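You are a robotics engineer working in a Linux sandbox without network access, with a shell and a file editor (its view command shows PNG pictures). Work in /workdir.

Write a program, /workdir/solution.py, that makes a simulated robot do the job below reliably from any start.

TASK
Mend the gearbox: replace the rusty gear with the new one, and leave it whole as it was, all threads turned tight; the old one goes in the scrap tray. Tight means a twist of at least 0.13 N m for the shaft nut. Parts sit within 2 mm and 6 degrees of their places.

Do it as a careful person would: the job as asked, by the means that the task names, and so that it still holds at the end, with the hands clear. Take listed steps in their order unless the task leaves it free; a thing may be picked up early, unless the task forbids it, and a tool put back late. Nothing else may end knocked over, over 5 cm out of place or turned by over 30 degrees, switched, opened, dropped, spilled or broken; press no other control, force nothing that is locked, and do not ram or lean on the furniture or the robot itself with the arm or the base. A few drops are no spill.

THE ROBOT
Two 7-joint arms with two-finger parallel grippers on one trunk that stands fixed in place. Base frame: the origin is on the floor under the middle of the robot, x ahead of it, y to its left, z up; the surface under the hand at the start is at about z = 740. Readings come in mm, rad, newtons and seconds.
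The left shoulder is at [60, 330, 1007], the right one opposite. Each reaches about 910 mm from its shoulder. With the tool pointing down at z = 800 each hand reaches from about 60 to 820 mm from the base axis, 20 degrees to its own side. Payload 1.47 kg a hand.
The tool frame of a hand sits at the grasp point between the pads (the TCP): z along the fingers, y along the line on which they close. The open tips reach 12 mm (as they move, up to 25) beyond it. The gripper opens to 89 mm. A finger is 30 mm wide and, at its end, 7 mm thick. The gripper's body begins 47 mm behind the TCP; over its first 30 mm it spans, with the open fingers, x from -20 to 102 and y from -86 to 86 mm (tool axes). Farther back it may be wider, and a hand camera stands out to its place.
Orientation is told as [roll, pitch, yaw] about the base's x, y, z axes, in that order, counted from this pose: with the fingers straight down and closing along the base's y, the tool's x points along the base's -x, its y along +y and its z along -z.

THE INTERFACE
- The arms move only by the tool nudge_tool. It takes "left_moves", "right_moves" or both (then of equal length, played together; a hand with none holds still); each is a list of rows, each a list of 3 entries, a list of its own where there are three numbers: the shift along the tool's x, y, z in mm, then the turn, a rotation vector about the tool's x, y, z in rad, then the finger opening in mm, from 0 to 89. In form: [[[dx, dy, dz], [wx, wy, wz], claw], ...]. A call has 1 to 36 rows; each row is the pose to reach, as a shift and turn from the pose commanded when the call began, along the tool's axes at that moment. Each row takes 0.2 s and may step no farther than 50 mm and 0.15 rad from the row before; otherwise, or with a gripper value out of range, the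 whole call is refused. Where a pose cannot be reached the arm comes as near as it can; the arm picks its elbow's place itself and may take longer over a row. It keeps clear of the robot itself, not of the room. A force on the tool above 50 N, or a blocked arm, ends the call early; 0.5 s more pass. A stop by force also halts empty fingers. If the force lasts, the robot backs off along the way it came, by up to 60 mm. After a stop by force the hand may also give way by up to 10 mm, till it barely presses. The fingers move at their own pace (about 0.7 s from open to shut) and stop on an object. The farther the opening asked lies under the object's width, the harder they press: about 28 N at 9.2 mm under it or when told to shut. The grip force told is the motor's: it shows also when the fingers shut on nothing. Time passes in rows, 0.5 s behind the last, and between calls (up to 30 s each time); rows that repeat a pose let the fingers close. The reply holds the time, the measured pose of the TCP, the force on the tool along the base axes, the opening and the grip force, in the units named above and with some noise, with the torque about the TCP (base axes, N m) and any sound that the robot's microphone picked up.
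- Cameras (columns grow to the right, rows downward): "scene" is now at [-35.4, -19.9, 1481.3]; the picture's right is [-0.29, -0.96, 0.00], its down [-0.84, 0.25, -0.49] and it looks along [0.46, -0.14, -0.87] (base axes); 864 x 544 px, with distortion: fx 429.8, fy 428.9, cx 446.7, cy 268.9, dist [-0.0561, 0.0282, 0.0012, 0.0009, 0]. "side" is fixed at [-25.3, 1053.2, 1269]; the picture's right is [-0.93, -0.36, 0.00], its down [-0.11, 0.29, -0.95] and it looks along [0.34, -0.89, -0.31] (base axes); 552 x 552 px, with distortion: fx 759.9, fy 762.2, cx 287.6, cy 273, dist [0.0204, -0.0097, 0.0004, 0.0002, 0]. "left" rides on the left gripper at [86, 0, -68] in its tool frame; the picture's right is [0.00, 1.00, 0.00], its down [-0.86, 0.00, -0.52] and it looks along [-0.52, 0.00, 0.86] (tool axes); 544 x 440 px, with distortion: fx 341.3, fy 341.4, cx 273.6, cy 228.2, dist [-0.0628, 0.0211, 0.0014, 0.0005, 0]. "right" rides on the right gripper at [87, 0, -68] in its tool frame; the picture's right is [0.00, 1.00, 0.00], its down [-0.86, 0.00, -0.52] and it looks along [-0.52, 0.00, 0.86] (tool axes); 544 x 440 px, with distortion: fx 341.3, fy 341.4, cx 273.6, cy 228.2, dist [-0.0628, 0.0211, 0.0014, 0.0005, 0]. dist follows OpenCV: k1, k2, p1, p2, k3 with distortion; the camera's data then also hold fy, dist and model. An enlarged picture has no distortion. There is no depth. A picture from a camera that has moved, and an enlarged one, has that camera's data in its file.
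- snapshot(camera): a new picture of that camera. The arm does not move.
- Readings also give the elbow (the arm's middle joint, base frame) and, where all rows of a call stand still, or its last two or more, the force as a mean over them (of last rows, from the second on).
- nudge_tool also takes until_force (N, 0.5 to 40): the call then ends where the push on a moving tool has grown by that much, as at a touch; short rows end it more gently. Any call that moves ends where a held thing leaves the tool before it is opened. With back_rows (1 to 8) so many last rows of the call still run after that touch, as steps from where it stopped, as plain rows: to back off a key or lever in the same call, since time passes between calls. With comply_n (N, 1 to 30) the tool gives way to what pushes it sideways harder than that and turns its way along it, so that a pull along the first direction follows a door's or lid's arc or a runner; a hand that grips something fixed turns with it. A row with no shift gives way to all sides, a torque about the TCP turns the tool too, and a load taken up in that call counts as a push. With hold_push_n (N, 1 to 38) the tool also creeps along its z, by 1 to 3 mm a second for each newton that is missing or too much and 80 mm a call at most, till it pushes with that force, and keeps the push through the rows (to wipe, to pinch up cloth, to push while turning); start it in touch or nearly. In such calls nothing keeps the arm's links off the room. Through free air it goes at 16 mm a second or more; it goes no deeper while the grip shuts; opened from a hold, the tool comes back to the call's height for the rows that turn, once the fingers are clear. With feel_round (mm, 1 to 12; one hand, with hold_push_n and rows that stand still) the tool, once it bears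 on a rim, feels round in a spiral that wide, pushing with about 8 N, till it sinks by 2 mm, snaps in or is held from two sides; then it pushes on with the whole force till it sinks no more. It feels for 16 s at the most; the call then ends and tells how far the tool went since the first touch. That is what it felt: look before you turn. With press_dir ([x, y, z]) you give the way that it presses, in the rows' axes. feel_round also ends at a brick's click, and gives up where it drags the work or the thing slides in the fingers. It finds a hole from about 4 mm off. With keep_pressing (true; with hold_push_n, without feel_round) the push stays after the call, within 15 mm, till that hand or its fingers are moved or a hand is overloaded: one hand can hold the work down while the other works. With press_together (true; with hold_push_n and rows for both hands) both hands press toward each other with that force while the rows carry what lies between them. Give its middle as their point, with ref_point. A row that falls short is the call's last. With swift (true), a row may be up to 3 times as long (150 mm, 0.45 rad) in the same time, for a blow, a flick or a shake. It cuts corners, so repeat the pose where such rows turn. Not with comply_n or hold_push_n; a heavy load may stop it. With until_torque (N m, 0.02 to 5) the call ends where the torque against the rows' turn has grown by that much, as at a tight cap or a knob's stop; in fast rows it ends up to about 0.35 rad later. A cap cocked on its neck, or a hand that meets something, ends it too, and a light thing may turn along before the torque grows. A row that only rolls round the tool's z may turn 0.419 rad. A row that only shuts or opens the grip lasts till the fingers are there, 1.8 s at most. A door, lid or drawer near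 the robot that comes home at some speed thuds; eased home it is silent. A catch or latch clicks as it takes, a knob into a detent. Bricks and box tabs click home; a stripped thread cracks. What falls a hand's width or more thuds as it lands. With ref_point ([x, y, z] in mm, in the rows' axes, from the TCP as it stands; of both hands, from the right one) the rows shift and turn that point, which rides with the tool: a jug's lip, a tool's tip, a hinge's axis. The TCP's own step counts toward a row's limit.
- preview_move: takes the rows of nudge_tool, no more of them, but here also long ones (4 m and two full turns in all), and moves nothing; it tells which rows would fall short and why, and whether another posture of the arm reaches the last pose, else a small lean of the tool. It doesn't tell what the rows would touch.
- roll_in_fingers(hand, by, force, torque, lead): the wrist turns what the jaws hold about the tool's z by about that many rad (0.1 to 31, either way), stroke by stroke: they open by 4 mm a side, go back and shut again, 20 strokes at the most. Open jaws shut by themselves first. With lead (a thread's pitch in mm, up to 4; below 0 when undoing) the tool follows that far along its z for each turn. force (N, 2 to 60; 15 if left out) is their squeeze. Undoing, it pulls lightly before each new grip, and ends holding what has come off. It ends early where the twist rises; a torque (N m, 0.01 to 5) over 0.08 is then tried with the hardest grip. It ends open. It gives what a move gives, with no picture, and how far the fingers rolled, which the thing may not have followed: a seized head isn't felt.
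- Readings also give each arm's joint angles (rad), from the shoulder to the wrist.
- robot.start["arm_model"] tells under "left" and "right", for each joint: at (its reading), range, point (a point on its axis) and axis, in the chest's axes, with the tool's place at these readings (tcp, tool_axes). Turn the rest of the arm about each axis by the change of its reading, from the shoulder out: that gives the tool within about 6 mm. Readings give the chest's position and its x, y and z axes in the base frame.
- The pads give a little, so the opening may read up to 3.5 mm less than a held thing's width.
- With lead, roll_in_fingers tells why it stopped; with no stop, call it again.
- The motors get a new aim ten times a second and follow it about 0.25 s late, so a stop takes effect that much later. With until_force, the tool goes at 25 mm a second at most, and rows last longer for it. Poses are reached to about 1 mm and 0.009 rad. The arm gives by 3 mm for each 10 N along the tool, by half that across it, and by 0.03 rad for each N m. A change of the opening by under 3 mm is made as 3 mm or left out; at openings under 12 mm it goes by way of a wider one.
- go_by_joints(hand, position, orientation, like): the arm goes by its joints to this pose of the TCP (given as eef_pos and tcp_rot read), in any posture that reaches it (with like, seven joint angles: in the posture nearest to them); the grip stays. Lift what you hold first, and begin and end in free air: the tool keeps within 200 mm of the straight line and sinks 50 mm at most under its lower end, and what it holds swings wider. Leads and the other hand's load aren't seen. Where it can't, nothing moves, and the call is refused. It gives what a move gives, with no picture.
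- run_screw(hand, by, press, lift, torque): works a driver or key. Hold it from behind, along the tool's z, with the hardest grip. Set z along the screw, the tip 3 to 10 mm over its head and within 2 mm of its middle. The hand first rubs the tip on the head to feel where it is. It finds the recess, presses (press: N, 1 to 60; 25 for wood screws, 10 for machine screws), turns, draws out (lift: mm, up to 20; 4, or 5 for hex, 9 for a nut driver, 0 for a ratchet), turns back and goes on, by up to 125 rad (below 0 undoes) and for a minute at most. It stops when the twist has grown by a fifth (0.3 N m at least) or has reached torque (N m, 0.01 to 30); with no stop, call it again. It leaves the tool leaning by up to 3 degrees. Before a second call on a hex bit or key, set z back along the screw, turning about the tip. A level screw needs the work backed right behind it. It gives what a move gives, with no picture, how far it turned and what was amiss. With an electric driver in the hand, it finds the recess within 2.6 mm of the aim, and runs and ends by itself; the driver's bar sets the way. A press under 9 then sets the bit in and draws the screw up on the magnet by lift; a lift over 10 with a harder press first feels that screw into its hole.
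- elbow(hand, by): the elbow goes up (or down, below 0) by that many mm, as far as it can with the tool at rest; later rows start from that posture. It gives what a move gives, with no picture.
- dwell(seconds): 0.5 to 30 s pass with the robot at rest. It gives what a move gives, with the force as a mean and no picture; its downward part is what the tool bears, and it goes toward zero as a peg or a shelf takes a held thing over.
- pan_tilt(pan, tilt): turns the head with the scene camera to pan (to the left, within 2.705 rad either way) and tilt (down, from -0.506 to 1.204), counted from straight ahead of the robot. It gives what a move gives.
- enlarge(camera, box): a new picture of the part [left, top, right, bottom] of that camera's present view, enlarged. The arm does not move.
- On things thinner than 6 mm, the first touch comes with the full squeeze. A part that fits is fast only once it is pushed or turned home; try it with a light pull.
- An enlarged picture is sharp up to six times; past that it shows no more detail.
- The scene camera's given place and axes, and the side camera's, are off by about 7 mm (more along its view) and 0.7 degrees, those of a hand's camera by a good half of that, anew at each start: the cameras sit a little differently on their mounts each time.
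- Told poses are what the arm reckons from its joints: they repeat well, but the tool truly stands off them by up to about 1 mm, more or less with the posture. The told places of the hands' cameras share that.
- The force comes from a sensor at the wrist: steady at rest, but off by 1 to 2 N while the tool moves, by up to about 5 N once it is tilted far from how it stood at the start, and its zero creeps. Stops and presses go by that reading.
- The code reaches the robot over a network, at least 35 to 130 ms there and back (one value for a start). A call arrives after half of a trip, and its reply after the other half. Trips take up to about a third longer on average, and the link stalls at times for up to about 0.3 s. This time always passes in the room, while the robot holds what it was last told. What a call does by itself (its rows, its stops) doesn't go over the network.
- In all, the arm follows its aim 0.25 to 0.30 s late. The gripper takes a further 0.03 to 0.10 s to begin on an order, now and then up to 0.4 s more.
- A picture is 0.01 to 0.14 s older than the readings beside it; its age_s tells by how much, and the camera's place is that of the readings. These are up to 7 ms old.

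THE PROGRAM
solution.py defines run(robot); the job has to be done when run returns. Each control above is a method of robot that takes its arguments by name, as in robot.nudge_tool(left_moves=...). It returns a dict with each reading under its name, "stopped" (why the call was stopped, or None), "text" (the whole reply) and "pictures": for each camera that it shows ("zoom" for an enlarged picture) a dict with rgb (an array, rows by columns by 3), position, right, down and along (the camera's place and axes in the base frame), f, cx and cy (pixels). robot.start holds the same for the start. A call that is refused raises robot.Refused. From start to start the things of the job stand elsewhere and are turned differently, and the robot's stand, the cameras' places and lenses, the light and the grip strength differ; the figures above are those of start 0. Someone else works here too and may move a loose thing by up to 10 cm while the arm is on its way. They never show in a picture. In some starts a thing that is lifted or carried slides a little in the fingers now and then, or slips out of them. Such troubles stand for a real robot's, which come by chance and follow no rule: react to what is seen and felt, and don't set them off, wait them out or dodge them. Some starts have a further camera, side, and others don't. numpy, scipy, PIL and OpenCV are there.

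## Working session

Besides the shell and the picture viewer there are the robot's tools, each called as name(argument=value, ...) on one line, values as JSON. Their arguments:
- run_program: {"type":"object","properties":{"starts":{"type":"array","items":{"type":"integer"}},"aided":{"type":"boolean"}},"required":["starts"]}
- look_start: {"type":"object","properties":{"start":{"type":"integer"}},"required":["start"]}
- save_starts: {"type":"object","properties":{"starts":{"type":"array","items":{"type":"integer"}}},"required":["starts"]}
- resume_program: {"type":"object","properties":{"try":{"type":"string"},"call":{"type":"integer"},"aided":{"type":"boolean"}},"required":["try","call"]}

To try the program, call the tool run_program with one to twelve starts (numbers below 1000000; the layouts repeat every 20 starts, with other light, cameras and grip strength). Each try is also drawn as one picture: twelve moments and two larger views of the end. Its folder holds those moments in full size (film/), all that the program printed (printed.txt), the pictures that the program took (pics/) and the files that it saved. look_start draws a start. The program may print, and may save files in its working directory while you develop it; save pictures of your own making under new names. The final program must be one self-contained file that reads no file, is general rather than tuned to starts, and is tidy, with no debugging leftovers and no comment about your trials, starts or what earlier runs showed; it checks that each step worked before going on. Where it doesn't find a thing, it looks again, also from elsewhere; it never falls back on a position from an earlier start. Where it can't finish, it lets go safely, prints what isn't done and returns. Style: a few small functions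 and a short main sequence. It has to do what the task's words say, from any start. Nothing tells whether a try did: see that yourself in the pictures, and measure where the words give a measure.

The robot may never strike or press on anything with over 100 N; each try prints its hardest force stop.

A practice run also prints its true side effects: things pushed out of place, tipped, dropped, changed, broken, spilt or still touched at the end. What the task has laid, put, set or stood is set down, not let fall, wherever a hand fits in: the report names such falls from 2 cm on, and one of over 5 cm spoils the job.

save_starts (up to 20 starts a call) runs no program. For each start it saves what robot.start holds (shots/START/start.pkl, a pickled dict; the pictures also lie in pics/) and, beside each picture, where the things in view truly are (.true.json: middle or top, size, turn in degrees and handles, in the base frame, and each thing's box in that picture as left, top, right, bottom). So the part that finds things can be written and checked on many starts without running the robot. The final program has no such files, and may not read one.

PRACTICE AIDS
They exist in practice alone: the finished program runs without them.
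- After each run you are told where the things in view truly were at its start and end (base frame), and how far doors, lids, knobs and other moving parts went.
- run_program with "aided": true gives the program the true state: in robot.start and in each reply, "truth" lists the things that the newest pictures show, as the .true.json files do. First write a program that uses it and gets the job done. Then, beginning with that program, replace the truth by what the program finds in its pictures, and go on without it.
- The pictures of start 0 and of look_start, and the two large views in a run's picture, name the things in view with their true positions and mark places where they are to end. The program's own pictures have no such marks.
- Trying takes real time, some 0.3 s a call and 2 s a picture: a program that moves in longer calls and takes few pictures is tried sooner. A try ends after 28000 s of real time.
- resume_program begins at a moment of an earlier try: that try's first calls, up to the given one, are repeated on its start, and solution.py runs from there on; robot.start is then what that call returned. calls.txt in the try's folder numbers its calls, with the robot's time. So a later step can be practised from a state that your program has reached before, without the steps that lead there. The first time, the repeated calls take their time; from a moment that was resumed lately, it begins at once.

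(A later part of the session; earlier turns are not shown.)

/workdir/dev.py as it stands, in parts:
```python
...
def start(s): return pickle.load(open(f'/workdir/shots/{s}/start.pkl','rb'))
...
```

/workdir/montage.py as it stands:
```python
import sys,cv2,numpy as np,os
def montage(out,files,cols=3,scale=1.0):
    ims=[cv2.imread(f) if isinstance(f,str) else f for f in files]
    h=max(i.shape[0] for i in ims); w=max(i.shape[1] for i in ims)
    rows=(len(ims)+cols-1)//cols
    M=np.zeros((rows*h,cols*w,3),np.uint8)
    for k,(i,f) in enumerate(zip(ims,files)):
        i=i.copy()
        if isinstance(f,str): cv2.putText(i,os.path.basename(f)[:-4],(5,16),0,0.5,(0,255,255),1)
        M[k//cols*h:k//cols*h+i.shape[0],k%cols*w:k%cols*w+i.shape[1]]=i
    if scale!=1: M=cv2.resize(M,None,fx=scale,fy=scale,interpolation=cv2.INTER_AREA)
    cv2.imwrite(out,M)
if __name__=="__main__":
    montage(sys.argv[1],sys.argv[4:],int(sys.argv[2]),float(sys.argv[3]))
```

```bash
cd /workdir && cat src/h_steps.py src/e_arm.py; cat dev.py mk fin
```

```text
# ---------------------------------------------------------------- the gears and the plate

def park(bench, part):
    arm = take(bench, part, bench.gearbox, level=False)
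    lay(bench, arm, free_spot(bench, arm, arm))


def view_tray(bench, arm):
    """Looks down into the tray; gives the hand's turn in which the fingers open toward two of its corners."""
    def cornerwise():
        yaw = arm.sign * 2.1
        return spin(yaw + wrapped(yaw_of(bench.tray.rot) + math.pi / 4 - yaw, math.pi / 2))

    for _ in range(3):
        travel(bench, bench.use(arm), view_pose(bench, bench.tray.pos, cornerwise(), -20, 210))
        tray = spot_tray(arm.snapshot(), bench.tray.pos, 240, 2.0)
        LOG("tray", tray and (tray.pos, math.degrees(yaw_of(tray.rot)), tray.score))
        if tray is None:
            arm.rest()
        bench.tray = tray or spot(bench, spot_tray, "scrap tray")
        if tray and tray.score > 0.5:
            return cornerwise()
    raise Mishap("the scrap tray was not seen whole")


def scrap(bench, part):
    arm = take(bench, part, bench.tray.pos)
    rot = view_tray(bench, arm)
    lay(bench, arm, at_height(bench.tray.pos, bench.top + TRAY_FLOOR), rot, TRAY_RIM + 4)
    arm, pose = locate(bench, part, arm, rot)
    view_tray(bench, arm)
    x, y, _ = np.abs(compose(inverse(bench.tray), pose).pos)
    if x > 60 or y > 45:
        raise Mishap(f"the {part.name} does not lie in the tray")


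def lower_onto(bench, arm, seat, rot, entries, slack):
    """Brings the held part down to within slack of the seat; it creeps where its foot meets one of the entries."""
    part = arm.load
    travel(bench, arm, Pose(at_height(seat.pos, bench.headroom(seat.pos)), rot))
    if not check_hold(arm):
        park(bench, part)
        raise Mishap(f"the {part.name} had shifted in the fingers")
    goal = compose(Pose(seat.pos, nearest_turn(part, seat.rot, rot @ arm.hold.rot)), inverse(arm.hold))
    gaps = [bench.top + entry + part.height - seat.pos[2] for entry in entries]
    arm.follow([(at_height(goal.pos, z), goal.rot, arm.claw) for z in (arm.aim.pos[2], goal.pos[2] + gaps[0] + 4)], 15.0)
    ladder = [gaps[0] + 2.5]
    while ladder[-1] > -2:
        ladder.append(ladder[-1] - (1.5 if any(-3 < ladder[-1] - gap < 5 for gap in gaps + [-2]) else 4.0))
    for _ in range(2):
        left = arm.pose().pos[2] - goal.pos[2]
        if left > slack:
            arm.play([(goal.pos + gap * UP, goal.rot, arm.claw) for gap in ladder if gap < left], until_force=5.0)
            LOG("gap", arm.pose().pos - goal.pos)
    if arm.pose().pos[2] > goal.pos[2] + slack:
        arm.play(2 * [(*arm.aim, arm.claw)], hold_push_n=8, feel_round=4)
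        LOG("gap2", arm.pose().pos - goal.pos)
    if arm.pose().pos[2] > goal.pos[2] + slack:
        raise Mishap(f"the {part.name} did not go onto the shaft")


def is_seated(bench, part, pose):
    pos, rot = compose(inverse(bench.seats[part]), pose)
    LOG("seated", part.name, pos, round(math.degrees(tilt_of(rot)), 1), round(math.degrees(yaw_of(rot)), 1))
    return (np.abs(pos) < [2, 2, 3]).all() and tilt_of(rot) < 0.1 and abs(wrapped(yaw_of(rot), part.pitch)) < 0.085


def fit(bench, part):
    seat, arm = bench.seats[part], take(bench, part, bench.gearbox)
    entries = [STUD_TOP, PIN_TOP] if part is PLATE else [SHOULDER]
    lower_onto(bench, arm, seat, bench.across(arm), entries, 6.0)
    bench.where[part] = Pose(seat.pos, compose(arm.pose(), arm.hold).rot)
    arm.release()
    if not is_seated(bench, part, locate(bench, part)[1]):
        raise Mishap(f"the {part.name} does not sit in its place")


# ---------------------------------------------------------------- the nut

def nut_on_stud(bench):
    """Looks for the nut; its pose, with the height felt, if it is on the stud, else None."""
    arm, nut = locate(bench, NUT)
    if span(nut.pos, bench.seats[NUT].pos) > 4 or nut.pos[2] < bench.gearbox[2] or tilt_of(nut.rot) > 0.2:
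        return None
    return Pose(at_height(bench.seats[NUT].pos, feel_top(arm, NUT, nut.pos)), spin(yaw_of(nut.rot)))


def wrench(bench, arm, top, angle):
    """The hand's pose at the nut on the stud, turned by that angle from the middle of the wrist's range."""
    pos = at_height(bench.seats[NUT].pos, top + grip_height(bench, NUT))
    return Pose(pos, spin(arm.bearing(pos) + math.pi + angle))


def stroke(bench, arm, nut, way):
    """The hand's first and last pose for the longest turn of the nut (way 1 undoes), and the nut's pose after it."""
    lost = way * yaw_of(wrench(bench, arm, 0, -way * SWING).rot.T @ nut.rot)
    lost = (lost + 0.1) % NUT.pitch - 0.1
    top = max(nut.pos[2] + way * LEAD * (2 * SWING - lost) / math.tau, bench.seats[NUT].pos[2])
    start, end = wrench(bench, arm, nut.pos[2], way * (lost - SWING)), wrench(bench, arm, top, way * SWING)
    return start, end, Pose(at_height(nut.pos, top), end.rot)


def wind_back(arm, start):
    """Waypoints that let go of the nut and turn the open hand to the start of a stroke."""
    claw = NUT.width + 12
    return [(*arm.aim, claw), (start.pos, spin(yaw_of(arm.aim.rot)), claw), (*start, claw)]


def unscrew(bench):
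    """Turns the nut till a light pull takes it off."""
    arm, nut = bench.fitter, nut_on_stud(bench)
    if nut is None:
        return
    straddle(bench, arm, NUT, stroke(bench, arm, nut, 1)[0], NUT.width)
    shut = NUT.width - 12
    for _ in range(12):
        start, end, nut = stroke(bench, arm, nut, 1)
        arm.follow(wind_back(arm, start))
        slack = arm.read("wrist_force")[2]
        arm.follow([(*start, shut), (*end, shut)] + 2 * [(end.pos + 2.2 * UP, end.rot, shut)])
        check_grip(arm, NUT, NUT.width)
        if arm.read("wrist_force")[2] > slack - 1.5 and not arm.move(end.pos + 8 * UP, step=2.0, until_force=4.0):
            arm.load, arm.hold = NUT, Pose(-grip_height(bench, NUT) * UP, LEVEL)
            return
    raise Mishap("the nut did not come off")


def tighten(arm, idle):
    """Turns the nut on in small steps; tells whether it took the twist."""
    readings, twist, width = [idle], 0.0, arm.read("opening")
    while twist < TWIST_WANTED and arm.read("opening") < width + 1.2:
        pose = Pose(arm.aim.pos, arm.aim.rot @ spin(-0.06))
        if abs(arm.wrist(pose)) > SWING + 0.25 or (len(readings) > 8 and twist < 0.06):
            return False
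        arm.move(*pose)
        readings.append(arm.read("ft_torque")[2])
        twist = max(twist, np.mean(readings[-2:]) - idle)
    LOG("twists", np.array(readings))
    return twist >= TWIST_NEEDED


def screw_down(bench, arm, nut):
    shut, idle = NUT.width - 12, [arm.read("ft_torque")[2]]
    for _ in range(14):
        start, end, nut = stroke(bench, arm, nut, -1)
        arm.follow(wind_back(arm, start) + [(*start, shut)])
        check_grip(arm, NUT, NUT.width)
        idle.append(arm.read("ft_torque")[2])
        near = nut.pos[2] < bench.seats[NUT].pos[2] + 0.8
        if arm.move(end.pos - 0.5 * UP, end.rot, roll=0.25 if near else 0.41, until_torque=0.1):
            if tighten(arm, np.median(idle)):
                return
            nut = Pose(arm.aim.pos - grip_height(bench, NUT) * UP, arm.aim.rot)
    raise Mishap("the nut did not come tight")


def fasten(bench):
    arm, seat = bench.fitter, bench.seats[NUT]
    nut = nut_on_stud(bench) if span(bench.where[NUT].pos, seat.pos) < 15 and not arm.load else None
    if nut:
        straddle(bench, arm, NUT, stroke(bench, arm, nut, -1)[0], NUT.width)
    else:
        take(bench, NUT, bench.gearbox)
        nut = Pose(seat.pos + THREAD * UP, wrench(bench, arm, 0, SWING).rot)
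        lower_onto(bench, arm, nut, nut.rot, [STUD_TOP], 2.2)
    bench.where[NUT], arm.load = seat, None
    screw_down(bench, arm, nut)
    arm.release()
    nut = nut_on_stud(bench)
    if nut is None or nut.pos[2] > seat.pos[2] + 1.8:
        unscrew(bench)
        raise Mishap("the nut did not come down to its seat")


# ---------------------------------------------------------------- the job

def back_off(bench):
    """Opens the empty hands and lifts all hands off the work."""
    for arm in bench.arms:
        if not arm.resting and bench.gearbox is not None:
            if not arm.load:
                arm.release()
            arm.move(at_height(arm.aim.pos, max(arm.aim.pos[2], bench.headroom(arm.aim.pos))), step=20.0)


def attempt(bench, step, *args, tries=8):
    bench.failed.clear()
    for count in range(tries):
        try:
            if count:
                back_off(bench)
            return step(bench, *args)
        except (Mishap, bench.robot.Refused) as mishap:
            print(f"Setback: {mishap}")
            LOG("MISHAP", mishap)
    raise Stuck("too many setbacks")


def withdraw(bench):
    """Lays down what a hand still holds and takes both hands away."""
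    for arm in bench.arms:
        if arm.load:
            lay(bench, arm, free_spot(bench, arm, arm))
        arm.rest()


def run(robot):
    robot = Spy(robot)  # DEBUG
    bench = Bench(robot)
    steps = [("find the things", survey_bench), ("measure the gearbox", survey_gearbox), ("undo the nut", unscrew)]
    steps += [(f"lay the {part.name} aside", park, part) for part in (NUT, PLATE, RED, YELLOW, BLUE)]
    steps += [("put the rusty gear in the scrap tray", scrap, RUSTY)]
    steps += [(f"fit the {part.name}", fit, part) for part in (NEW, BLUE, YELLOW, RED, PLATE)]
    steps += [("tighten the nut", fasten), ("take the hands away", withdraw)]
    try:
        while steps:
            LOG("STEP", steps[0][0])
            attempt(bench, *steps[0][1:])
            steps.pop(0)
    except Stuck as reason:
        print(f"Giving up: {reason}. Not done: {', '.join(step[0] for step in steps)}.")
        try:
            attempt(bench, back_off)
            attempt(bench, withdraw)
        except Stuck:
            print("The hands could not be taken away.")
# ---------------------------------------------------------------- an arm

def tip_reach(opening):
    """How far the fingertips, which swing on 55 mm links, stand beyond the TCP."""
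    return math.sqrt(55.0 ** 2 - (opening / 2 - 9.0) ** 2) - 30.0


class Arm:
    """One arm and its camera. A hand's pose has z up and x away from the camera; its tool axes are rot @ DOWN."""

    def __init__(self, robot, side, where):
        self.robot, self.side, self.where, self.reply = robot, side, where, robot.start
        self.sign = 1 if side == "left" else -1
        self.shoulder = np.array([60.0, 330.0 * self.sign])
        self.aim, self.claw = self.pose(), min(89.0, float(self.read("opening")))
        self.camera = carried(robot.start["pictures"][side], *inverse(self.aim))
        self.mount, self.calibrated = np.zeros(6), False
        self.load, self.hold, self.resting = None, None, False

    def read(self, name):
        return np.array(self.reply[f"{self.side}_{name}"], float)

    def pose(self):
        return Pose(self.read("eef_pos"), Rotation.from_euler("xyz", self.read("tcp_rot")).as_matrix())

    def reaches(self, point):
        return 210 < span(point, self.shoulder) < REACH

    def within_reach(self, point):
        """The point, drawn toward the shoulder if it would stretch the arm."""
        axis = at_height(self.shoulder, point[2])
        return axis + (point - axis) * min(1.0, (REACH + 10) / span(point, axis))

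    def bearing(self, point):
        return math.atan2(point[1] - self.shoulder[1], point[0] - self.shoulder[0])

    def wrist(self, pose):
        """The angle of the last joint at this pose."""
        return wrapped(self.sign * (yaw_of(pose.rot) - self.bearing(pose.pos)) - math.pi)

    def heading(self, pose):
        """The pose's yaw, counted on through the wrist's range without a jump."""
        return self.bearing(pose.pos) + self.sign * (self.wrist(pose) + math.pi)

    def jump(self, pose):
        """Goes by the joints to a pose in free air, with the elbow up."""
        like = [-self.sign * self.bearing(pose.pos), -0.1, 0.0, 2.0, 0.0, 1.2, self.wrist(pose)]
        self.reply = self.robot.go_by_joints(hand=self.side, position=pose.pos.tolist(), like=like,
                                             orientation=[0.0, 0.0, yaw_of(pose.rot)])
        self.aim, self.resting = self.pose(), False

    def rest(self):
        if not self.resting:
            if self.aim.pos[2] < BENCH + 220:
                self.move(at_height(self.aim.pos, BENCH + 220))
            self.jump(Pose(np.array([300.0, 480.0 * self.sign, BENCH + 380]), spin(self.sign * math.pi / 2)))
            self.resting = True

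    def rows(self, waypoints, step, roll=0.41):
        """Even steps from the present aim through the waypoints, each a (position, rot, opening)."""
        rows, start = [], self.aim
        for pos, rot, claw in waypoints:
            end = Pose(pos, rot)
            yaw, swing = self.heading(start), self.heading(end) - self.heading(start)
            lean, tip = lean_of(start.rot), lean_of(rot) - lean_of(start.rot)
            way = pos - start.pos
            only_rolls = np.linalg.norm(way) < 3 and span(pos, start.pos) < 0.01 and np.linalg.norm(tip) < 1e-4
            count = math.ceil(max(1, np.linalg.norm(way) / step,
                                  (abs(swing) + np.linalg.norm(tip)) / (roll if only_rolls else 0.145)))
            rows += [(start.pos + way * k, turn(lean + tip * k) @ spin(yaw + swing * k), claw)
                     for k in np.arange(1, count + 1) / count]
            start = end
        return rows

    def play(self, rows, **options):
        """Runs the rows; tells whether a touch or a twist ended them early."""
        for first in range(0, len(rows), 36):
            batch, axes = rows[first:first + 36], self.aim.rot @ DOWN
            moves = [[(axes.T @ (pos - self.aim.pos)).tolist(), turn_of(axes.T @ rot @ DOWN).tolist(), float(claw)]
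                     for pos, rot, claw in batch]
            self.reply = self.robot.nudge_tool(**{f"{self.side}_moves": moves}, **options)
            self.aim, self.claw = Pose(*batch[-1][:2]), batch[-1][2]
            stopped = self.reply["stopped"]
            short = np.linalg.norm(self.pose().pos - self.aim.pos) > 10 and "out of reach" in self.reply["text"]
            if stopped or short or "hold_push_n" in options:
                self.aim = self.pose()
            self.check_load()
            if stopped and not options:
                raise Mishap(stopped)
            if stopped or short:
                return bool(stopped)
        return False

    def follow(self, waypoints, step=45.0, roll=0.41, **options):
        return self.play(self.rows(waypoints, step, roll), **options)

    def move(self, pos, rot=None, claw=None, **options):
        return self.follow([(pos, self.aim.rot if rot is None else rot, self.claw if claw is None else claw)], **options)

    def feel(self, pos, force, rot=None):
        """Goes slowly toward pos; tells whether something was touched."""
        return self.move(pos, rot, step=4.0, until_force=force)

    def check_load(self):
        if self.load and self.read("opening") < self.load.width_in(self.hold.rot) - 5:
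            part, last, self.load = self.load, compose(self.pose(), self.hold), None
            self.where[part] = Pose(at_height(last.pos, BENCH + part.height), spin(yaw_of(last.rot)))
            raise Mishap(f"the {part.name} has left the fingers")

    def release(self):
        self.load, claw = None, min(89.0, float(self.read("opening")) + 12)
        self.follow([(*self.aim, claw), (self.aim.pos + 25 * self.aim.rot[:, 2], self.aim.rot, claw)])

    def settle(self):
        """Lets the arm come to rest, and draws the reckoned aim toward where it stands."""
        self.reply = self.robot.dwell(seconds=0.5)
        pos, rot = self.pose()
        self.aim = Pose(0.3 * self.aim.pos + 0.7 * pos, turn(turn_of(rot @ self.aim.rot.T) / 2) @ self.aim.rot)
        self.check_load()

    def placed(self, pic):
        """The camera's data as they follow from the hand's readings and the calibrated mount."""
        offset = axes_of(pic) @ axes_of(self.camera).T @ self.camera["position"]
        return remounted(dict(pic, position=self.pose().pos + offset), self.mount)

    def snapshot(self):
        self.settle()
        return self.placed(self.robot.snapshot(camera=self.side)["pictures"][self.side])

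    def zoom(self, point, half):
        self.settle()
        box = box_around(self.placed(carried(self.camera, *self.pose())), point, half)
        return with_gradients(self.placed(self.robot.enlarge(camera=self.side, box=box)["pictures"]["zoom"]))


import json,glob,pickle
def start(s): return pickle.load(open(f'/workdir/shots/{s}/start.pkl','rb'))
def true0(s):
    T={}
    for f in glob.glob(f'/workdir/shots/{s}/pics/*.true.json'):
        for t in json.load(open(f))['things']:
            if 'centre' in t: T[t['name']]=t
    return T
import numpy as np, cv2
def load(path):
    path=str(path).replace('.png','')
    d=json.load(open(path+'.json'))
    d={k:(np.array(v,float) if isinstance(v,list) else v) for k,v in d.items()}
    d['rgb']=cv2.imread(path+'.png')[:,:,::-1].copy()
    return d
def draw(S,pic,part,pose,im=None,col=(0,0,255)):
    im=pic['rgb'][:,:,::-1].copy() if im is None else im
    for u,v in S.project(pic,part.edges(pose)[0]):
        cv2.circle(im,(int(round(u*16)),int(round(v*16))),14,col,-1,cv2.LINE_AA,4)
    return im
#!/bin/bash
cd /workdir
(cat src/*.py; echo 'def LOG(*a): print(*a)') > core.py
cat src/*.py dbg.py $@ > solution.py
#!/usr/bin/env python3
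"""final build: no logging"""
import glob,re,ast
s=''.join(open(f).read() for f in sorted(glob.glob('/workdir/src/*.py')))
out=[l for l in s.split('\n') if 'LOG(' not in l and '# DEBUG' not in l]
s='\n'.join(out).rstrip()+'\n'
ast.parse(s)
open('/workdir/solution.py','w').write(s)
print(len(out),'lines; longest',max(map(len,out)))
```

```bash
cd /workdir && P=runs/018_start57/pics; python3 montage.py mine/b1.png 3 0.7 $P/000_scene.png $P/000_left.png $P/000_right.png $P/004_scene.png $P/092_right.png $P/036_zoom.png; cat src/b_parts.py | sed -n 60,148p
```

```text
        part.points, part.tangents = self.points[kept], self.tangents[kept]
        return part

    def between_pads(self, hold):
        """The part without the edges that the pads hide when it lies so in the hand."""
        x, y, _ = np.abs(self.edges(hold)[0]).T
        return self.only((x > 18) | (y < self.width / 2 - 1.2))

    def seen(self, pic, pose):
        """The edges to look for: those of the top face, unless the part stands on edge."""
        return self.only(self.points[:, 2] > -0.6) if tilt_of(pose.rot) < 1 else self.unhidden(pic, pose)

    def unhidden(self, pic, pose):
        """The part without the edges that it hides itself."""
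        rays = (pic["position"] - pose.pos) @ pose.rot - self.points
        rays /= np.linalg.norm(rays, axis=1, keepdims=True)
        way = self.points + rays * np.arange(0.4, 28, 0.8)[:, None, None]
        flat, depth = way[..., :2], -way[..., 2]
        return self.only(~(self.contains(flat, depth) & (depth > 0) & (depth < self.height)).any(0))

    def width_in(self, rot):
        """The part's width between the pads when it is turned so in the hand."""
        return self.width


class Nut(Part):
    """The flanged nut, known by all its edges, since it may lie any way up."""

    FLANGE, HEX = 11.45, 13.0

    def __init__(self):
        top, foot = circle(10.97, corners=6), circle(10.97, corners=6) - self.HEX * UP
        rings = [circle(radius, corners=corners) - depth * UP for radius, corners, depth in
                 ((4.3, 24, 0), (4.85, 24, 15), (self.FLANGE, 40, self.HEX), (self.FLANGE, 40, 15))]
        super().__init__("shaft nut", sides_of(top, foot, *rings) + list(zip(top, foot)), 19.0, 15.0, 6, 0.6, bare=3.5)

    def lying(self):
        on_side = [spin(yaw) @ turn([1.68, 0, 0]) for yaw in np.arange(0, math.tau, 0.17)]
        return super().lying() + self.spins(turn([math.pi, 0, 0]), 1.8) + on_side

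    def seen(self, pic, pose):
        return self.unhidden(pic, pose)

    def contains(self, flat, depth):
        in_hex = (flat @ (circle(1, corners=6) @ spin(math.pi / 6))[:, :2].T).max(-1) < self.width / 2
        return in_hex | (np.linalg.norm(flat, axis=-1) < self.FLANGE - 0.1) & (depth > self.HEX)


class Plate(Part):
    """The bridge plate, which may be held by its sides or by its ends."""

    def __init__(self):
        top, foot = rectangle(71.4, 25.5), rectangle(71.4, 25.5) - 9 * UP
        lines = sides_of(top, foot, circle(4.8, -21, 24), circle(4.8, 21, 24)) + list(zip(top, foot))
        super().__init__("bridge plate", lines, 26.0, 9.0, 2, 0.66)

    def contains(self, flat, depth):
        return (np.abs(flat) < [35.7, 12.75]).all(-1)

    def width_in(self, rot):
        return 72.0 if abs(rot[1, 0]) > 0.7 else self.width


class Gear(Part):
    """A gear; ring tells how much more reddish and yellowish than its face its coloured ring is."""

    def __init__(self, name, teeth, width, ring=(0.0, 0.0)):
        radii = width / 2 + np.array([-2.2, 0.7, 0.7, -2.2])
        angles = np.arange(teeth)[:, None] * math.tau / teeth + np.array([-1.95, -0.95, 0.95, 1.95]) / radii
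        top = polar(np.tile(radii, teeth), angles.ravel()) - 0.5 * UP
        marks = [circle(16.5) - 0.5 * UP, circle(13.9) - 0.5 * UP] if any(ring) else [circle(9.1)]
        crests = [(corner, corner - 12 * UP) for corner in (*top[1::4], *top[2::4])]
        super().__init__(name, sides_of(top, top - 12 * UP, *marks) + crests, width, 13.0, teeth, 0.56 if any(ring) else 0.44)
        self.ring = np.array(ring)

    def contains(self, flat, depth):
        return (np.linalg.norm(flat, axis=-1) < self.width / 2 - 1) & (depth > 0.5)

    def on_edge(self):
        return self.leaning(math.pi / 2)


NUT, PLATE = Nut(), Plate()
RED = Gear("red-ringed gear", 31, 58.0, (0.79, 0.12))
YELLOW = Gear("yellow-ringed gear", 28, 53.0, (0.17, 0.82))
BLUE = Gear("blue-ringed gear", 25, 48.0, (-0.3, -0.37))
RUSTY, NEW = Gear("rusty gear", 22, 43.0), Gear("new gear", 22, 43.0)
```

View /workdir/mine/b1.png

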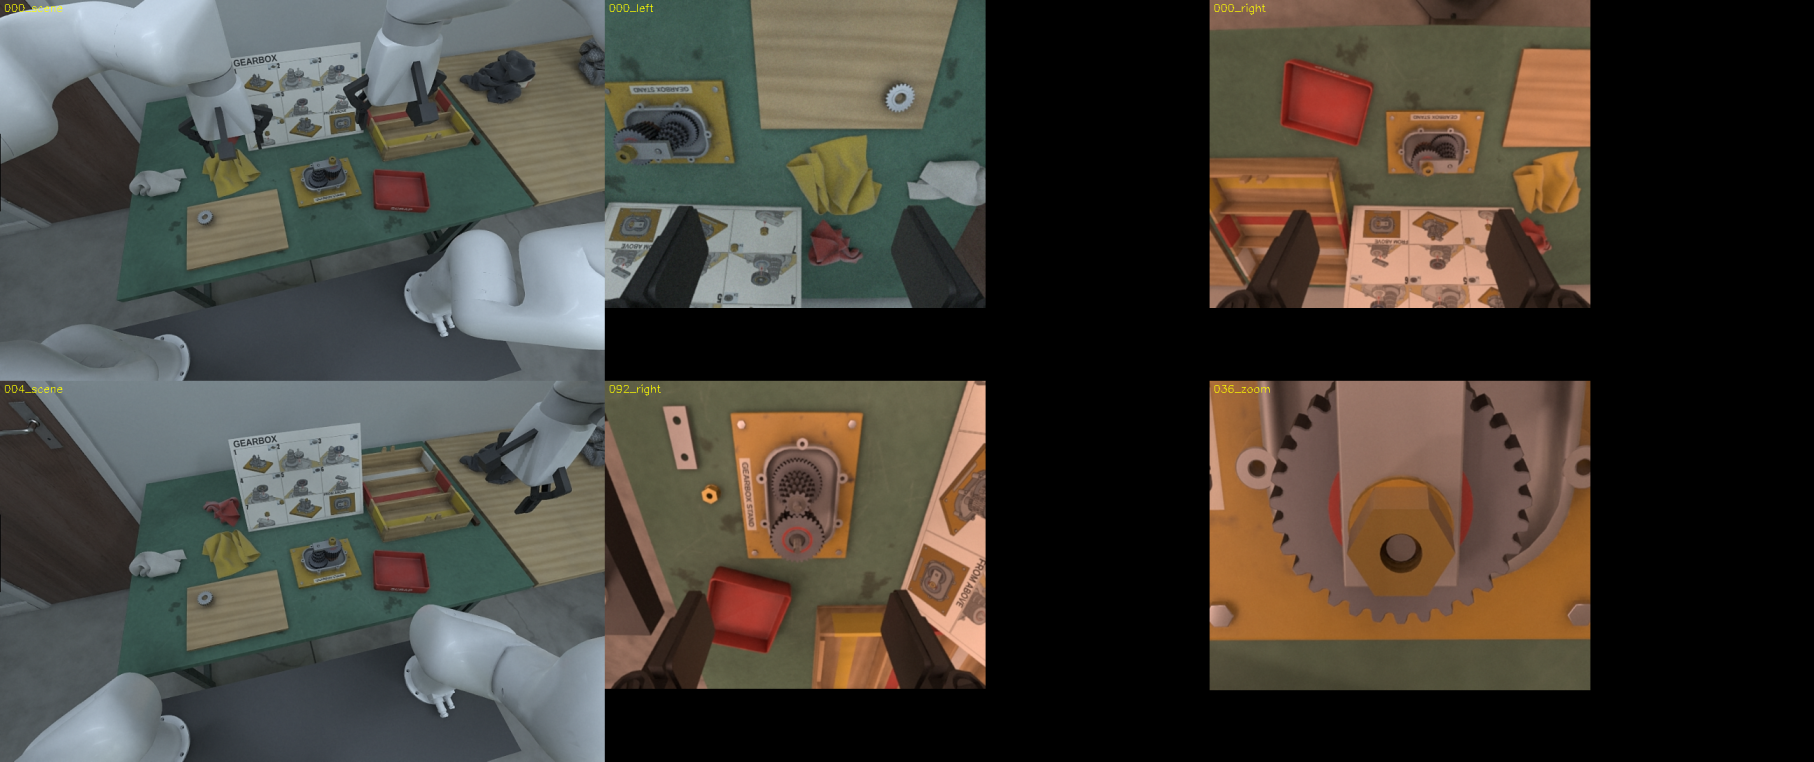

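save_starts(starts=[100,101,102,103,104,105,106,107,108,109,110,111,112,113,114,115,116,117,118,119])

```text
shots/100: start.pkl, pics/000_scene.true.json, pics/000_right.true.json, pics/000_left.true.json, pics/000_side.true.json
shots/101: start.pkl, pics/000_scene.true.json, pics/000_right.true.json, pics/000_left.true.json, pics/000_side.true.json
shots/102: start.pkl, pics/000_scene.true.json, pics/000_right.true.json, pics/000_left.true.json, pics/000_side.true.json
shots/103: start.pkl, pics/000_scene.true.json, pics/000_right.true.json, pics/000_left.true.json, pics/000_side.true.json
shots/104: start.pkl, pics/000_scene.true.json, pics/000_right.true.json, pics/000_left.true.json, pics/000_side.true.json
shots/105: start.pkl, pics/000_scene.true.json, pics/000_right.true.json, pics/000_left.true.json, pics/000_side.true.json
shots/106: start.pkl, pics/000_scene.true.json, pics/000_right.true.json, pics/000_left.true.json, pics/000_side.true.json
shots/107: start.pkl, pics/000_scene.true.json, pics/000_right.true.json, pics/000_left.true.json, pics/000_side.true.json
shots/108: start.pkl, pics/000_scene.true.json, pics/000_right.true.json, pics/000_left.true.json, pics/000_side.true.json
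shots/109: start.pkl, pics/000_scene.true.json, pics/000_right.true.json, pics/000_left.true.json, pics/000_side.true.json
shots/110: start.pkl, pics/000_scene.true.json, pics/000_right.true.json, pics/000_left.true.json, pics/000_side.true.json
shots/111: start.pkl, pics/000_scene.true.json, pics/000_right.true.json, pics/000_left.true.json, pics/000_side.true.json
shots/112: start.pkl, pics/000_scene.true.json, pics/000_right.true.json, pics/000_left.true.json, pics/000_side.true.json
shots/113: start.pkl, pics/000_scene.true.json, pics/000_right.true.json, pics/000_left.true.json, pics/000_side.true.json
shots/114: start.pkl, pics/000_scene.true.json, pics/000_right.true.json, pics/000_left.true.json, pics/000_side.true.json
shots/115: start.pkl, pics/000_scene.true.json, pics/000_right.true.json, pics/000_left.true.json, pics/000_side.true.json
shots/116: start.pkl, pics/000_scene.true.json, pics/000_right.true.json, pics/000_left.true.json, pics/000_side.true.json
shots/117: start.pkl, pics/000_scene.true.json, pics/000_right.true.json, pics/000_left.true.json, pics/000_side.true.json
shots/118: start.pkl, pics/000_scene.true.json, pics/000_right.true.json, pics/000_left.true.json, pics/000_side.true.json
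shots/119: start.pkl, pics/000_scene.true.json, pics/000_right.true.json, pics/000_left.true.json, pics/000_side.true.json
```

save_starts(starts=[120,121,122,123,124,125,126,127,128,129,130,131,132,133,134,135,136,137,138,139])

```text
shots/120: start.pkl, pics/000_scene.true.json, pics/000_right.true.json, pics/000_left.true.json, pics/000_side.true.json
shots/121: start.pkl, pics/000_scene.true.json, pics/000_right.true.json, pics/000_left.true.json, pics/000_side.true.json
shots/122: start.pkl, pics/000_scene.true.json, pics/000_right.true.json, pics/000_left.true.json, pics/000_side.true.json
shots/123: start.pkl, pics/000_scene.true.json, pics/000_right.true.json, pics/000_left.true.json, pics/000_side.true.json
shots/124: start.pkl, pics/000_scene.true.json, pics/000_right.true.json, pics/000_left.true.json, pics/000_side.true.json
shots/125: start.pkl, pics/000_scene.true.json, pics/000_right.true.json, pics/000_left.true.json, pics/000_side.true.json
shots/126: start.pkl, pics/000_scene.true.json, pics/000_right.true.json, pics/000_left.true.json, pics/000_side.true.json
shots/127: start.pkl, pics/000_scene.true.json, pics/000_right.true.json, pics/000_left.true.json, pics/000_side.true.json
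shots/128: start.pkl, pics/000_scene.true.json, pics/000_right.true.json, pics/000_left.true.json, pics/000_side.true.json
shots/129: start.pkl, pics/000_scene.true.json, pics/000_right.true.json, pics/000_left.true.json, pics/000_side.true.json
shots/130: start.pkl, pics/000_scene.true.json, pics/000_right.true.json, pics/000_left.true.json, pics/000_side.true.json
shots/131: start.pkl, pics/000_scene.true.json, pics/000_right.true.json, pics/000_left.true.json, pics/000_side.true.json
shots/132: start.pkl, pics/000_scene.true.json, pics/000_right.true.json, pics/000_left.true.json, pics/000_side.true.json
shots/133: start.pkl, pics/000_scene.true.json, pics/000_right.true.json, pics/000_left.true.json, pics/000_side.true.json
shots/134: start.pkl, pics/000_scene.true.json, pics/000_right.true.json, pics/000_left.true.json, pics/000_side.true.json
shots/135: start.pkl, pics/000_scene.true.json, pics/000_right.true.json, pics/000_left.true.json, pics/000_side.true.json
shots/136: start.pkl, pics/000_scene.true.json, pics/000_right.true.json, pics/000_left.true.json, pics/000_side.true.json
shots/137: start.pkl, pics/000_scene.true.json, pics/000_right.true.json, pics/000_left.true.json, pics/000_side.true.json
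shots/138: start.pkl, pics/000_scene.true.json, pics/000_right.true.json, pics/000_left.true.json, pics/000_side.true.json
shots/139: start.pkl, pics/000_scene.true.json, pics/000_right.true.json, pics/000_left.true.json, pics/000_side.true.json
```

save_starts(starts=[140,141,142,143,144,145,146,147,148,149,150,151,152,153,154,155,156,157,158,159])

```text
shots/140: start.pkl, pics/000_scene.true.json, pics/000_right.true.json, pics/000_left.true.json, pics/000_side.true.json
shots/141: start.pkl, pics/000_scene.true.json, pics/000_right.true.json, pics/000_left.true.json, pics/000_side.true.json
shots/142: start.pkl, pics/000_scene.true.json, pics/000_right.true.json, pics/000_left.true.json, pics/000_side.true.json
shots/143: start.pkl, pics/000_scene.true.json, pics/000_right.true.json, pics/000_left.true.json, pics/000_side.true.json
shots/144: start.pkl, pics/000_scene.true.json, pics/000_right.true.json, pics/000_left.true.json, pics/000_side.true.json
shots/145: start.pkl, pics/000_scene.true.json, pics/000_right.true.json, pics/000_left.true.json, pics/000_side.true.json
shots/146: start.pkl, pics/000_scene.true.json, pics/000_right.true.json, pics/000_left.true.json, pics/000_side.true.json
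shots/147: start.pkl, pics/000_scene.true.json, pics/000_right.true.json, pics/000_left.true.json, pics/000_side.true.json
shots/148: start.pkl, pics/000_scene.true.json, pics/000_right.true.json, pics/000_left.true.json, pics/000_side.true.json
shots/149: start.pkl, pics/000_scene.true.json, pics/000_right.true.json, pics/000_left.true.json, pics/000_side.true.json
shots/150: start.pkl, pics/000_scene.true.json, pics/000_right.true.json, pics/000_left.true.json, pics/000_side.true.json
shots/151: start.pkl, pics/000_scene.true.json, pics/000_right.true.json, pics/000_left.true.json, pics/000_side.true.json
shots/152: start.pkl, pics/000_scene.true.json, pics/000_right.true.json, pics/000_left.true.json, pics/000_side.true.json
shots/153: start.pkl, pics/000_scene.true.json, pics/000_right.true.json, pics/000_left.true.json, pics/000_side.true.json
shots/154: start.pkl, pics/000_scene.true.json, pics/000_right.true.json, pics/000_left.true.json, pics/000_side.true.json
shots/155: start.pkl, pics/000_scene.true.json, pics/000_right.true.json, pics/000_left.true.json, pics/000_side.true.json
shots/156: start.pkl, pics/000_scene.true.json, pics/000_right.true.json, pics/000_left.true.json, pics/000_side.true.json
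shots/157: start.pkl, pics/000_scene.true.json, pics/000_right.true.json, pics/000_left.true.json, pics/000_side.true.json
shots/158: start.pkl, pics/000_scene.true.json, pics/000_right.true.json, pics/000_left.true.json, pics/000_side.true.json
shots/159: start.pkl, pics/000_scene.true.json, pics/000_right.true.json, pics/000_left.true.json, pics/000_side.true.json
```

save_starts(starts=[160,161,162,163,164,165,166,167,168,169,170,171,172,173,174,175,176,177,178,57])

```text
shots/160: start.pkl, pics/000_scene.true.json, pics/000_right.true.json, pics/000_left.true.json, pics/000_side.true.json
shots/161: start.pkl, pics/000_scene.true.json, pics/000_right.true.json, pics/000_left.true.json, pics/000_side.true.json
shots/162: start.pkl, pics/000_scene.true.json, pics/000_right.true.json, pics/000_left.true.json, pics/000_side.true.json
shots/163: start.pkl, pics/000_scene.true.json, pics/000_right.true.json, pics/000_left.true.json, pics/000_side.true.json
shots/164: start.pkl, pics/000_scene.true.json, pics/000_right.true.json, pics/000_left.true.json, pics/000_side.true.json
shots/165: start.pkl, pics/000_scene.true.json, pics/000_right.true.json, pics/000_left.true.json, pics/000_side.true.json
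shots/166: start.pkl, pics/000_scene.true.json, pics/000_right.true.json, pics/000_left.true.json, pics/000_side.true.json
shots/167: start.pkl, pics/000_scene.true.json, pics/000_right.true.json, pics/000_left.true.json, pics/000_side.true.json
shots/168: start.pkl, pics/000_scene.true.json, pics/000_right.true.json, pics/000_left.true.json, pics/000_side.true.json
shots/169: start.pkl, pics/000_scene.true.json, pics/000_right.true.json, pics/000_left.true.json, pics/000_side.true.json
shots/170: start.pkl, pics/000_scene.true.json, pics/000_right.true.json, pics/000_left.true.json, pics/000_side.true.json
shots/171: start.pkl, pics/000_scene.true.json, pics/000_right.true.json, pics/000_left.true.json, pics/000_side.true.json
shots/172: start.pkl, pics/000_scene.true.json, pics/000_right.true.json, pics/000_left.true.json, pics/000_side.true.json
shots/173: start.pkl, pics/000_scene.true.json, pics/000_right.true.json, pics/000_left.true.json, pics/000_side.true.json
shots/174: start.pkl, pics/000_scene.true.json, pics/000_right.true.json, pics/000_left.true.json, pics/000_side.true.json
shots/175: start.pkl, pics/000_scene.true.json, pics/000_right.true.json, pics/000_left.true.json, pics/000_side.true.json
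shots/176: start.pkl, pics/000_scene.true.json, pics/000_right.true.json, pics/000_left.true.json, pics/000_side.true.json
shots/177: start.pkl, pics/000_scene.true.json, pics/000_right.true.json, pics/000_left.true.json, pics/000_side.true.json
shots/178: start.pkl, pics/000_scene.true.json, pics/000_right.true.json, pics/000_left.true.json, pics/000_side.true.json
shots/57: start.pkl, pics/000_scene.true.json, pics/000_right.true.json, pics/000_left.true.json, pics/000_side.true.json
```

```bash
cd /workdir && cat src/c_vision.py | sed -n 1,75p; cat montage.py
```

```text
# ---------------------------------------------------------------- pictures

def project(pic, points):
    rays = np.asarray(points, float) - pic["position"]
    depth = np.maximum(rays @ pic["along"], 1.0)
    x, y = rays @ pic["right"] / depth, rays @ pic["down"] / depth
    k1, k2, p1, p2, k3 = pic.get("dist", np.zeros(5))
    r2 = np.minimum(x * x + y * y, 3.0)
    gain = 1 + r2 * (k1 + r2 * (k2 + r2 * k3))
    u = x * gain + 2 * p1 * x * y + p2 * (r2 + 2 * x * x)
    v = y * gain + p1 * (r2 + 2 * y * y) + 2 * p2 * x * y
    return np.stack([pic["cx"] + pic["f"] * u, pic["cy"] + pic.get("fy", pic["f"]) * v], -1)


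def box_around(pic, point, half):
    """The part of the picture that shows about half mm to each side of the point."""
    pixels = project(pic, point + circle(half))
    size = np.array(pic["rgb"].shape[1::-1])
    low = np.clip(pixels.min(0), 0, size - 40)
    return [int(value) for value in (*low, *np.clip(pixels.max(0), low + 40, size))]


def sample(image, pixels):
    return cv2.remap(image, np.clip(pixels, -9, 9999).astype(np.float32), None, cv2.INTER_LINEAR)


def carried(pic, shift, rot):
    """The camera's data after turning it about the origin and shifting it."""
    axes = {key: rot @ pic[key] for key in ("right", "down", "along")}
    return dict(pic, position=shift + rot @ pic["position"], **axes)


def axes_of(pic):
    return np.column_stack([pic["right"], pic["down"], pic["along"]])


def remounted(pic, error):
    """The camera's data corrected by a shift and a turn along its own axes."""
    axes = axes_of(pic)
    rot = turn(axes @ error[3:])
    return carried(pic, pic["position"] + axes @ error[:3] - rot @ pic["position"], rot)


def along_ray(pic, points, z):
    """Where the camera's rays through these points are at height z."""
    rays = points - pic["position"]
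    return pic["position"] + rays * (z - pic["position"][2]) / rays[..., 2:]


def plan_view(pic, centre, half, cell):
    """The picture laid on the level plane through centre: colours, places, and which cells are in view."""
    steps = np.arange(-round(half / cell), round(half / cell) + 1) * cell
    places = centre + np.stack(np.meshgrid(steps, steps, [0.0], indexing="ij"), -1)[:, :, 0]
    pixels = project(pic, places)
    blur = max(0.3, 0.4 * cell * pic["f"] / np.linalg.norm(centre - pic["position"]))
    image = cv2.GaussianBlur(pic["rgb"].astype(np.float32), (0, 0), blur)
    seen = ((pixels >= 1) & (pixels <= np.array(image.shape[1::-1]) - 2)).all(-1)
    return sample(image, pixels), places, seen


def gradients(image):
    return cv2.Sobel(image, -1, 1, 0, scale=0.125), cv2.Sobel(image, -1, 0, 1, scale=0.125)


def edge_field(colours, seen):
    """Each edge as a complex number of size up to 1 whose phase is twice its direction."""
    gy, gx = gradients(colours)
    field = ((gy - 1j * gx) ** 2).sum(-1)
    power = (gx ** 2 + gy ** 2).sum(-1)
    inner = cv2.erode(seen.astype(np.uint8), np.ones((5, 5), np.uint8)) > 0
    noise = 8 * np.percentile(power[inner], 30) + 4 if inner.any() else 1.0
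    return (inner * field / (power + noise)).astype(np.complex64)


def match(pic, part, centre, reach, rots, rises, keep=5, cell=0.5):
import sys,cv2,numpy as np,os
def montage(out,files,cols=3,scale=1.0):
    ims=[cv2.imread(f) if isinstance(f,str) else f for f in files]
    h=max(i.shape[0] for i in ims); w=max(i.shape[1] for i in ims)
    rows=(len(ims)+cols-1)//cols
    M=np.zeros((rows*h,cols*w,3),np.uint8)
    for k,(i,f) in enumerate(zip(ims,files)):
        i=i.copy()
        if isinstance(f,str): cv2.putText(i,os.path.basename(f)[:-4],(5,16),0,0.5,(0,255,255),1)
        M[k//cols*h:k//cols*h+i.shape[0],k%cols*w:k%cols*w+i.shape[1]]=i
    if scale!=1: M=cv2.resize(M,None,fx=scale,fy=scale,interpolation=cv2.INTER_AREA)
    cv2.imwrite(out,M)
if __name__=="__main__":
    montage(sys.argv[1],sys.argv[4:],int(sys.argv[2]),float(sys.argv[3]))
```

```bash
cd /workdir && ./mk && cat > t20.py <<'E'
import core as S, numpy as np, cv2, os
from dev import *
from montage import montage
ids=sorted(map(int,os.listdir('shots')))
rows=[]
for cam in ('scene','left','right'):
    ims=[]
    for i in sorted(ids,key=lambda i:(i//20,i%20)):
        if i==57: continue
        st=start(i); p=st['pictures'][cam]
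        im=cv2.resize(p['rgb'][:,:,::-1],(190,125 if cam=='scene' else 150),interpolation=cv2.INTER_AREA); cv2.putText(im,str(i),(3,14),0,0.45,(0,255,255),1); ims.append(im)
    montage(f'mine/b2_{cam}.png',ims,10)
E
python3 t20.py
```

```text
(no output)
```

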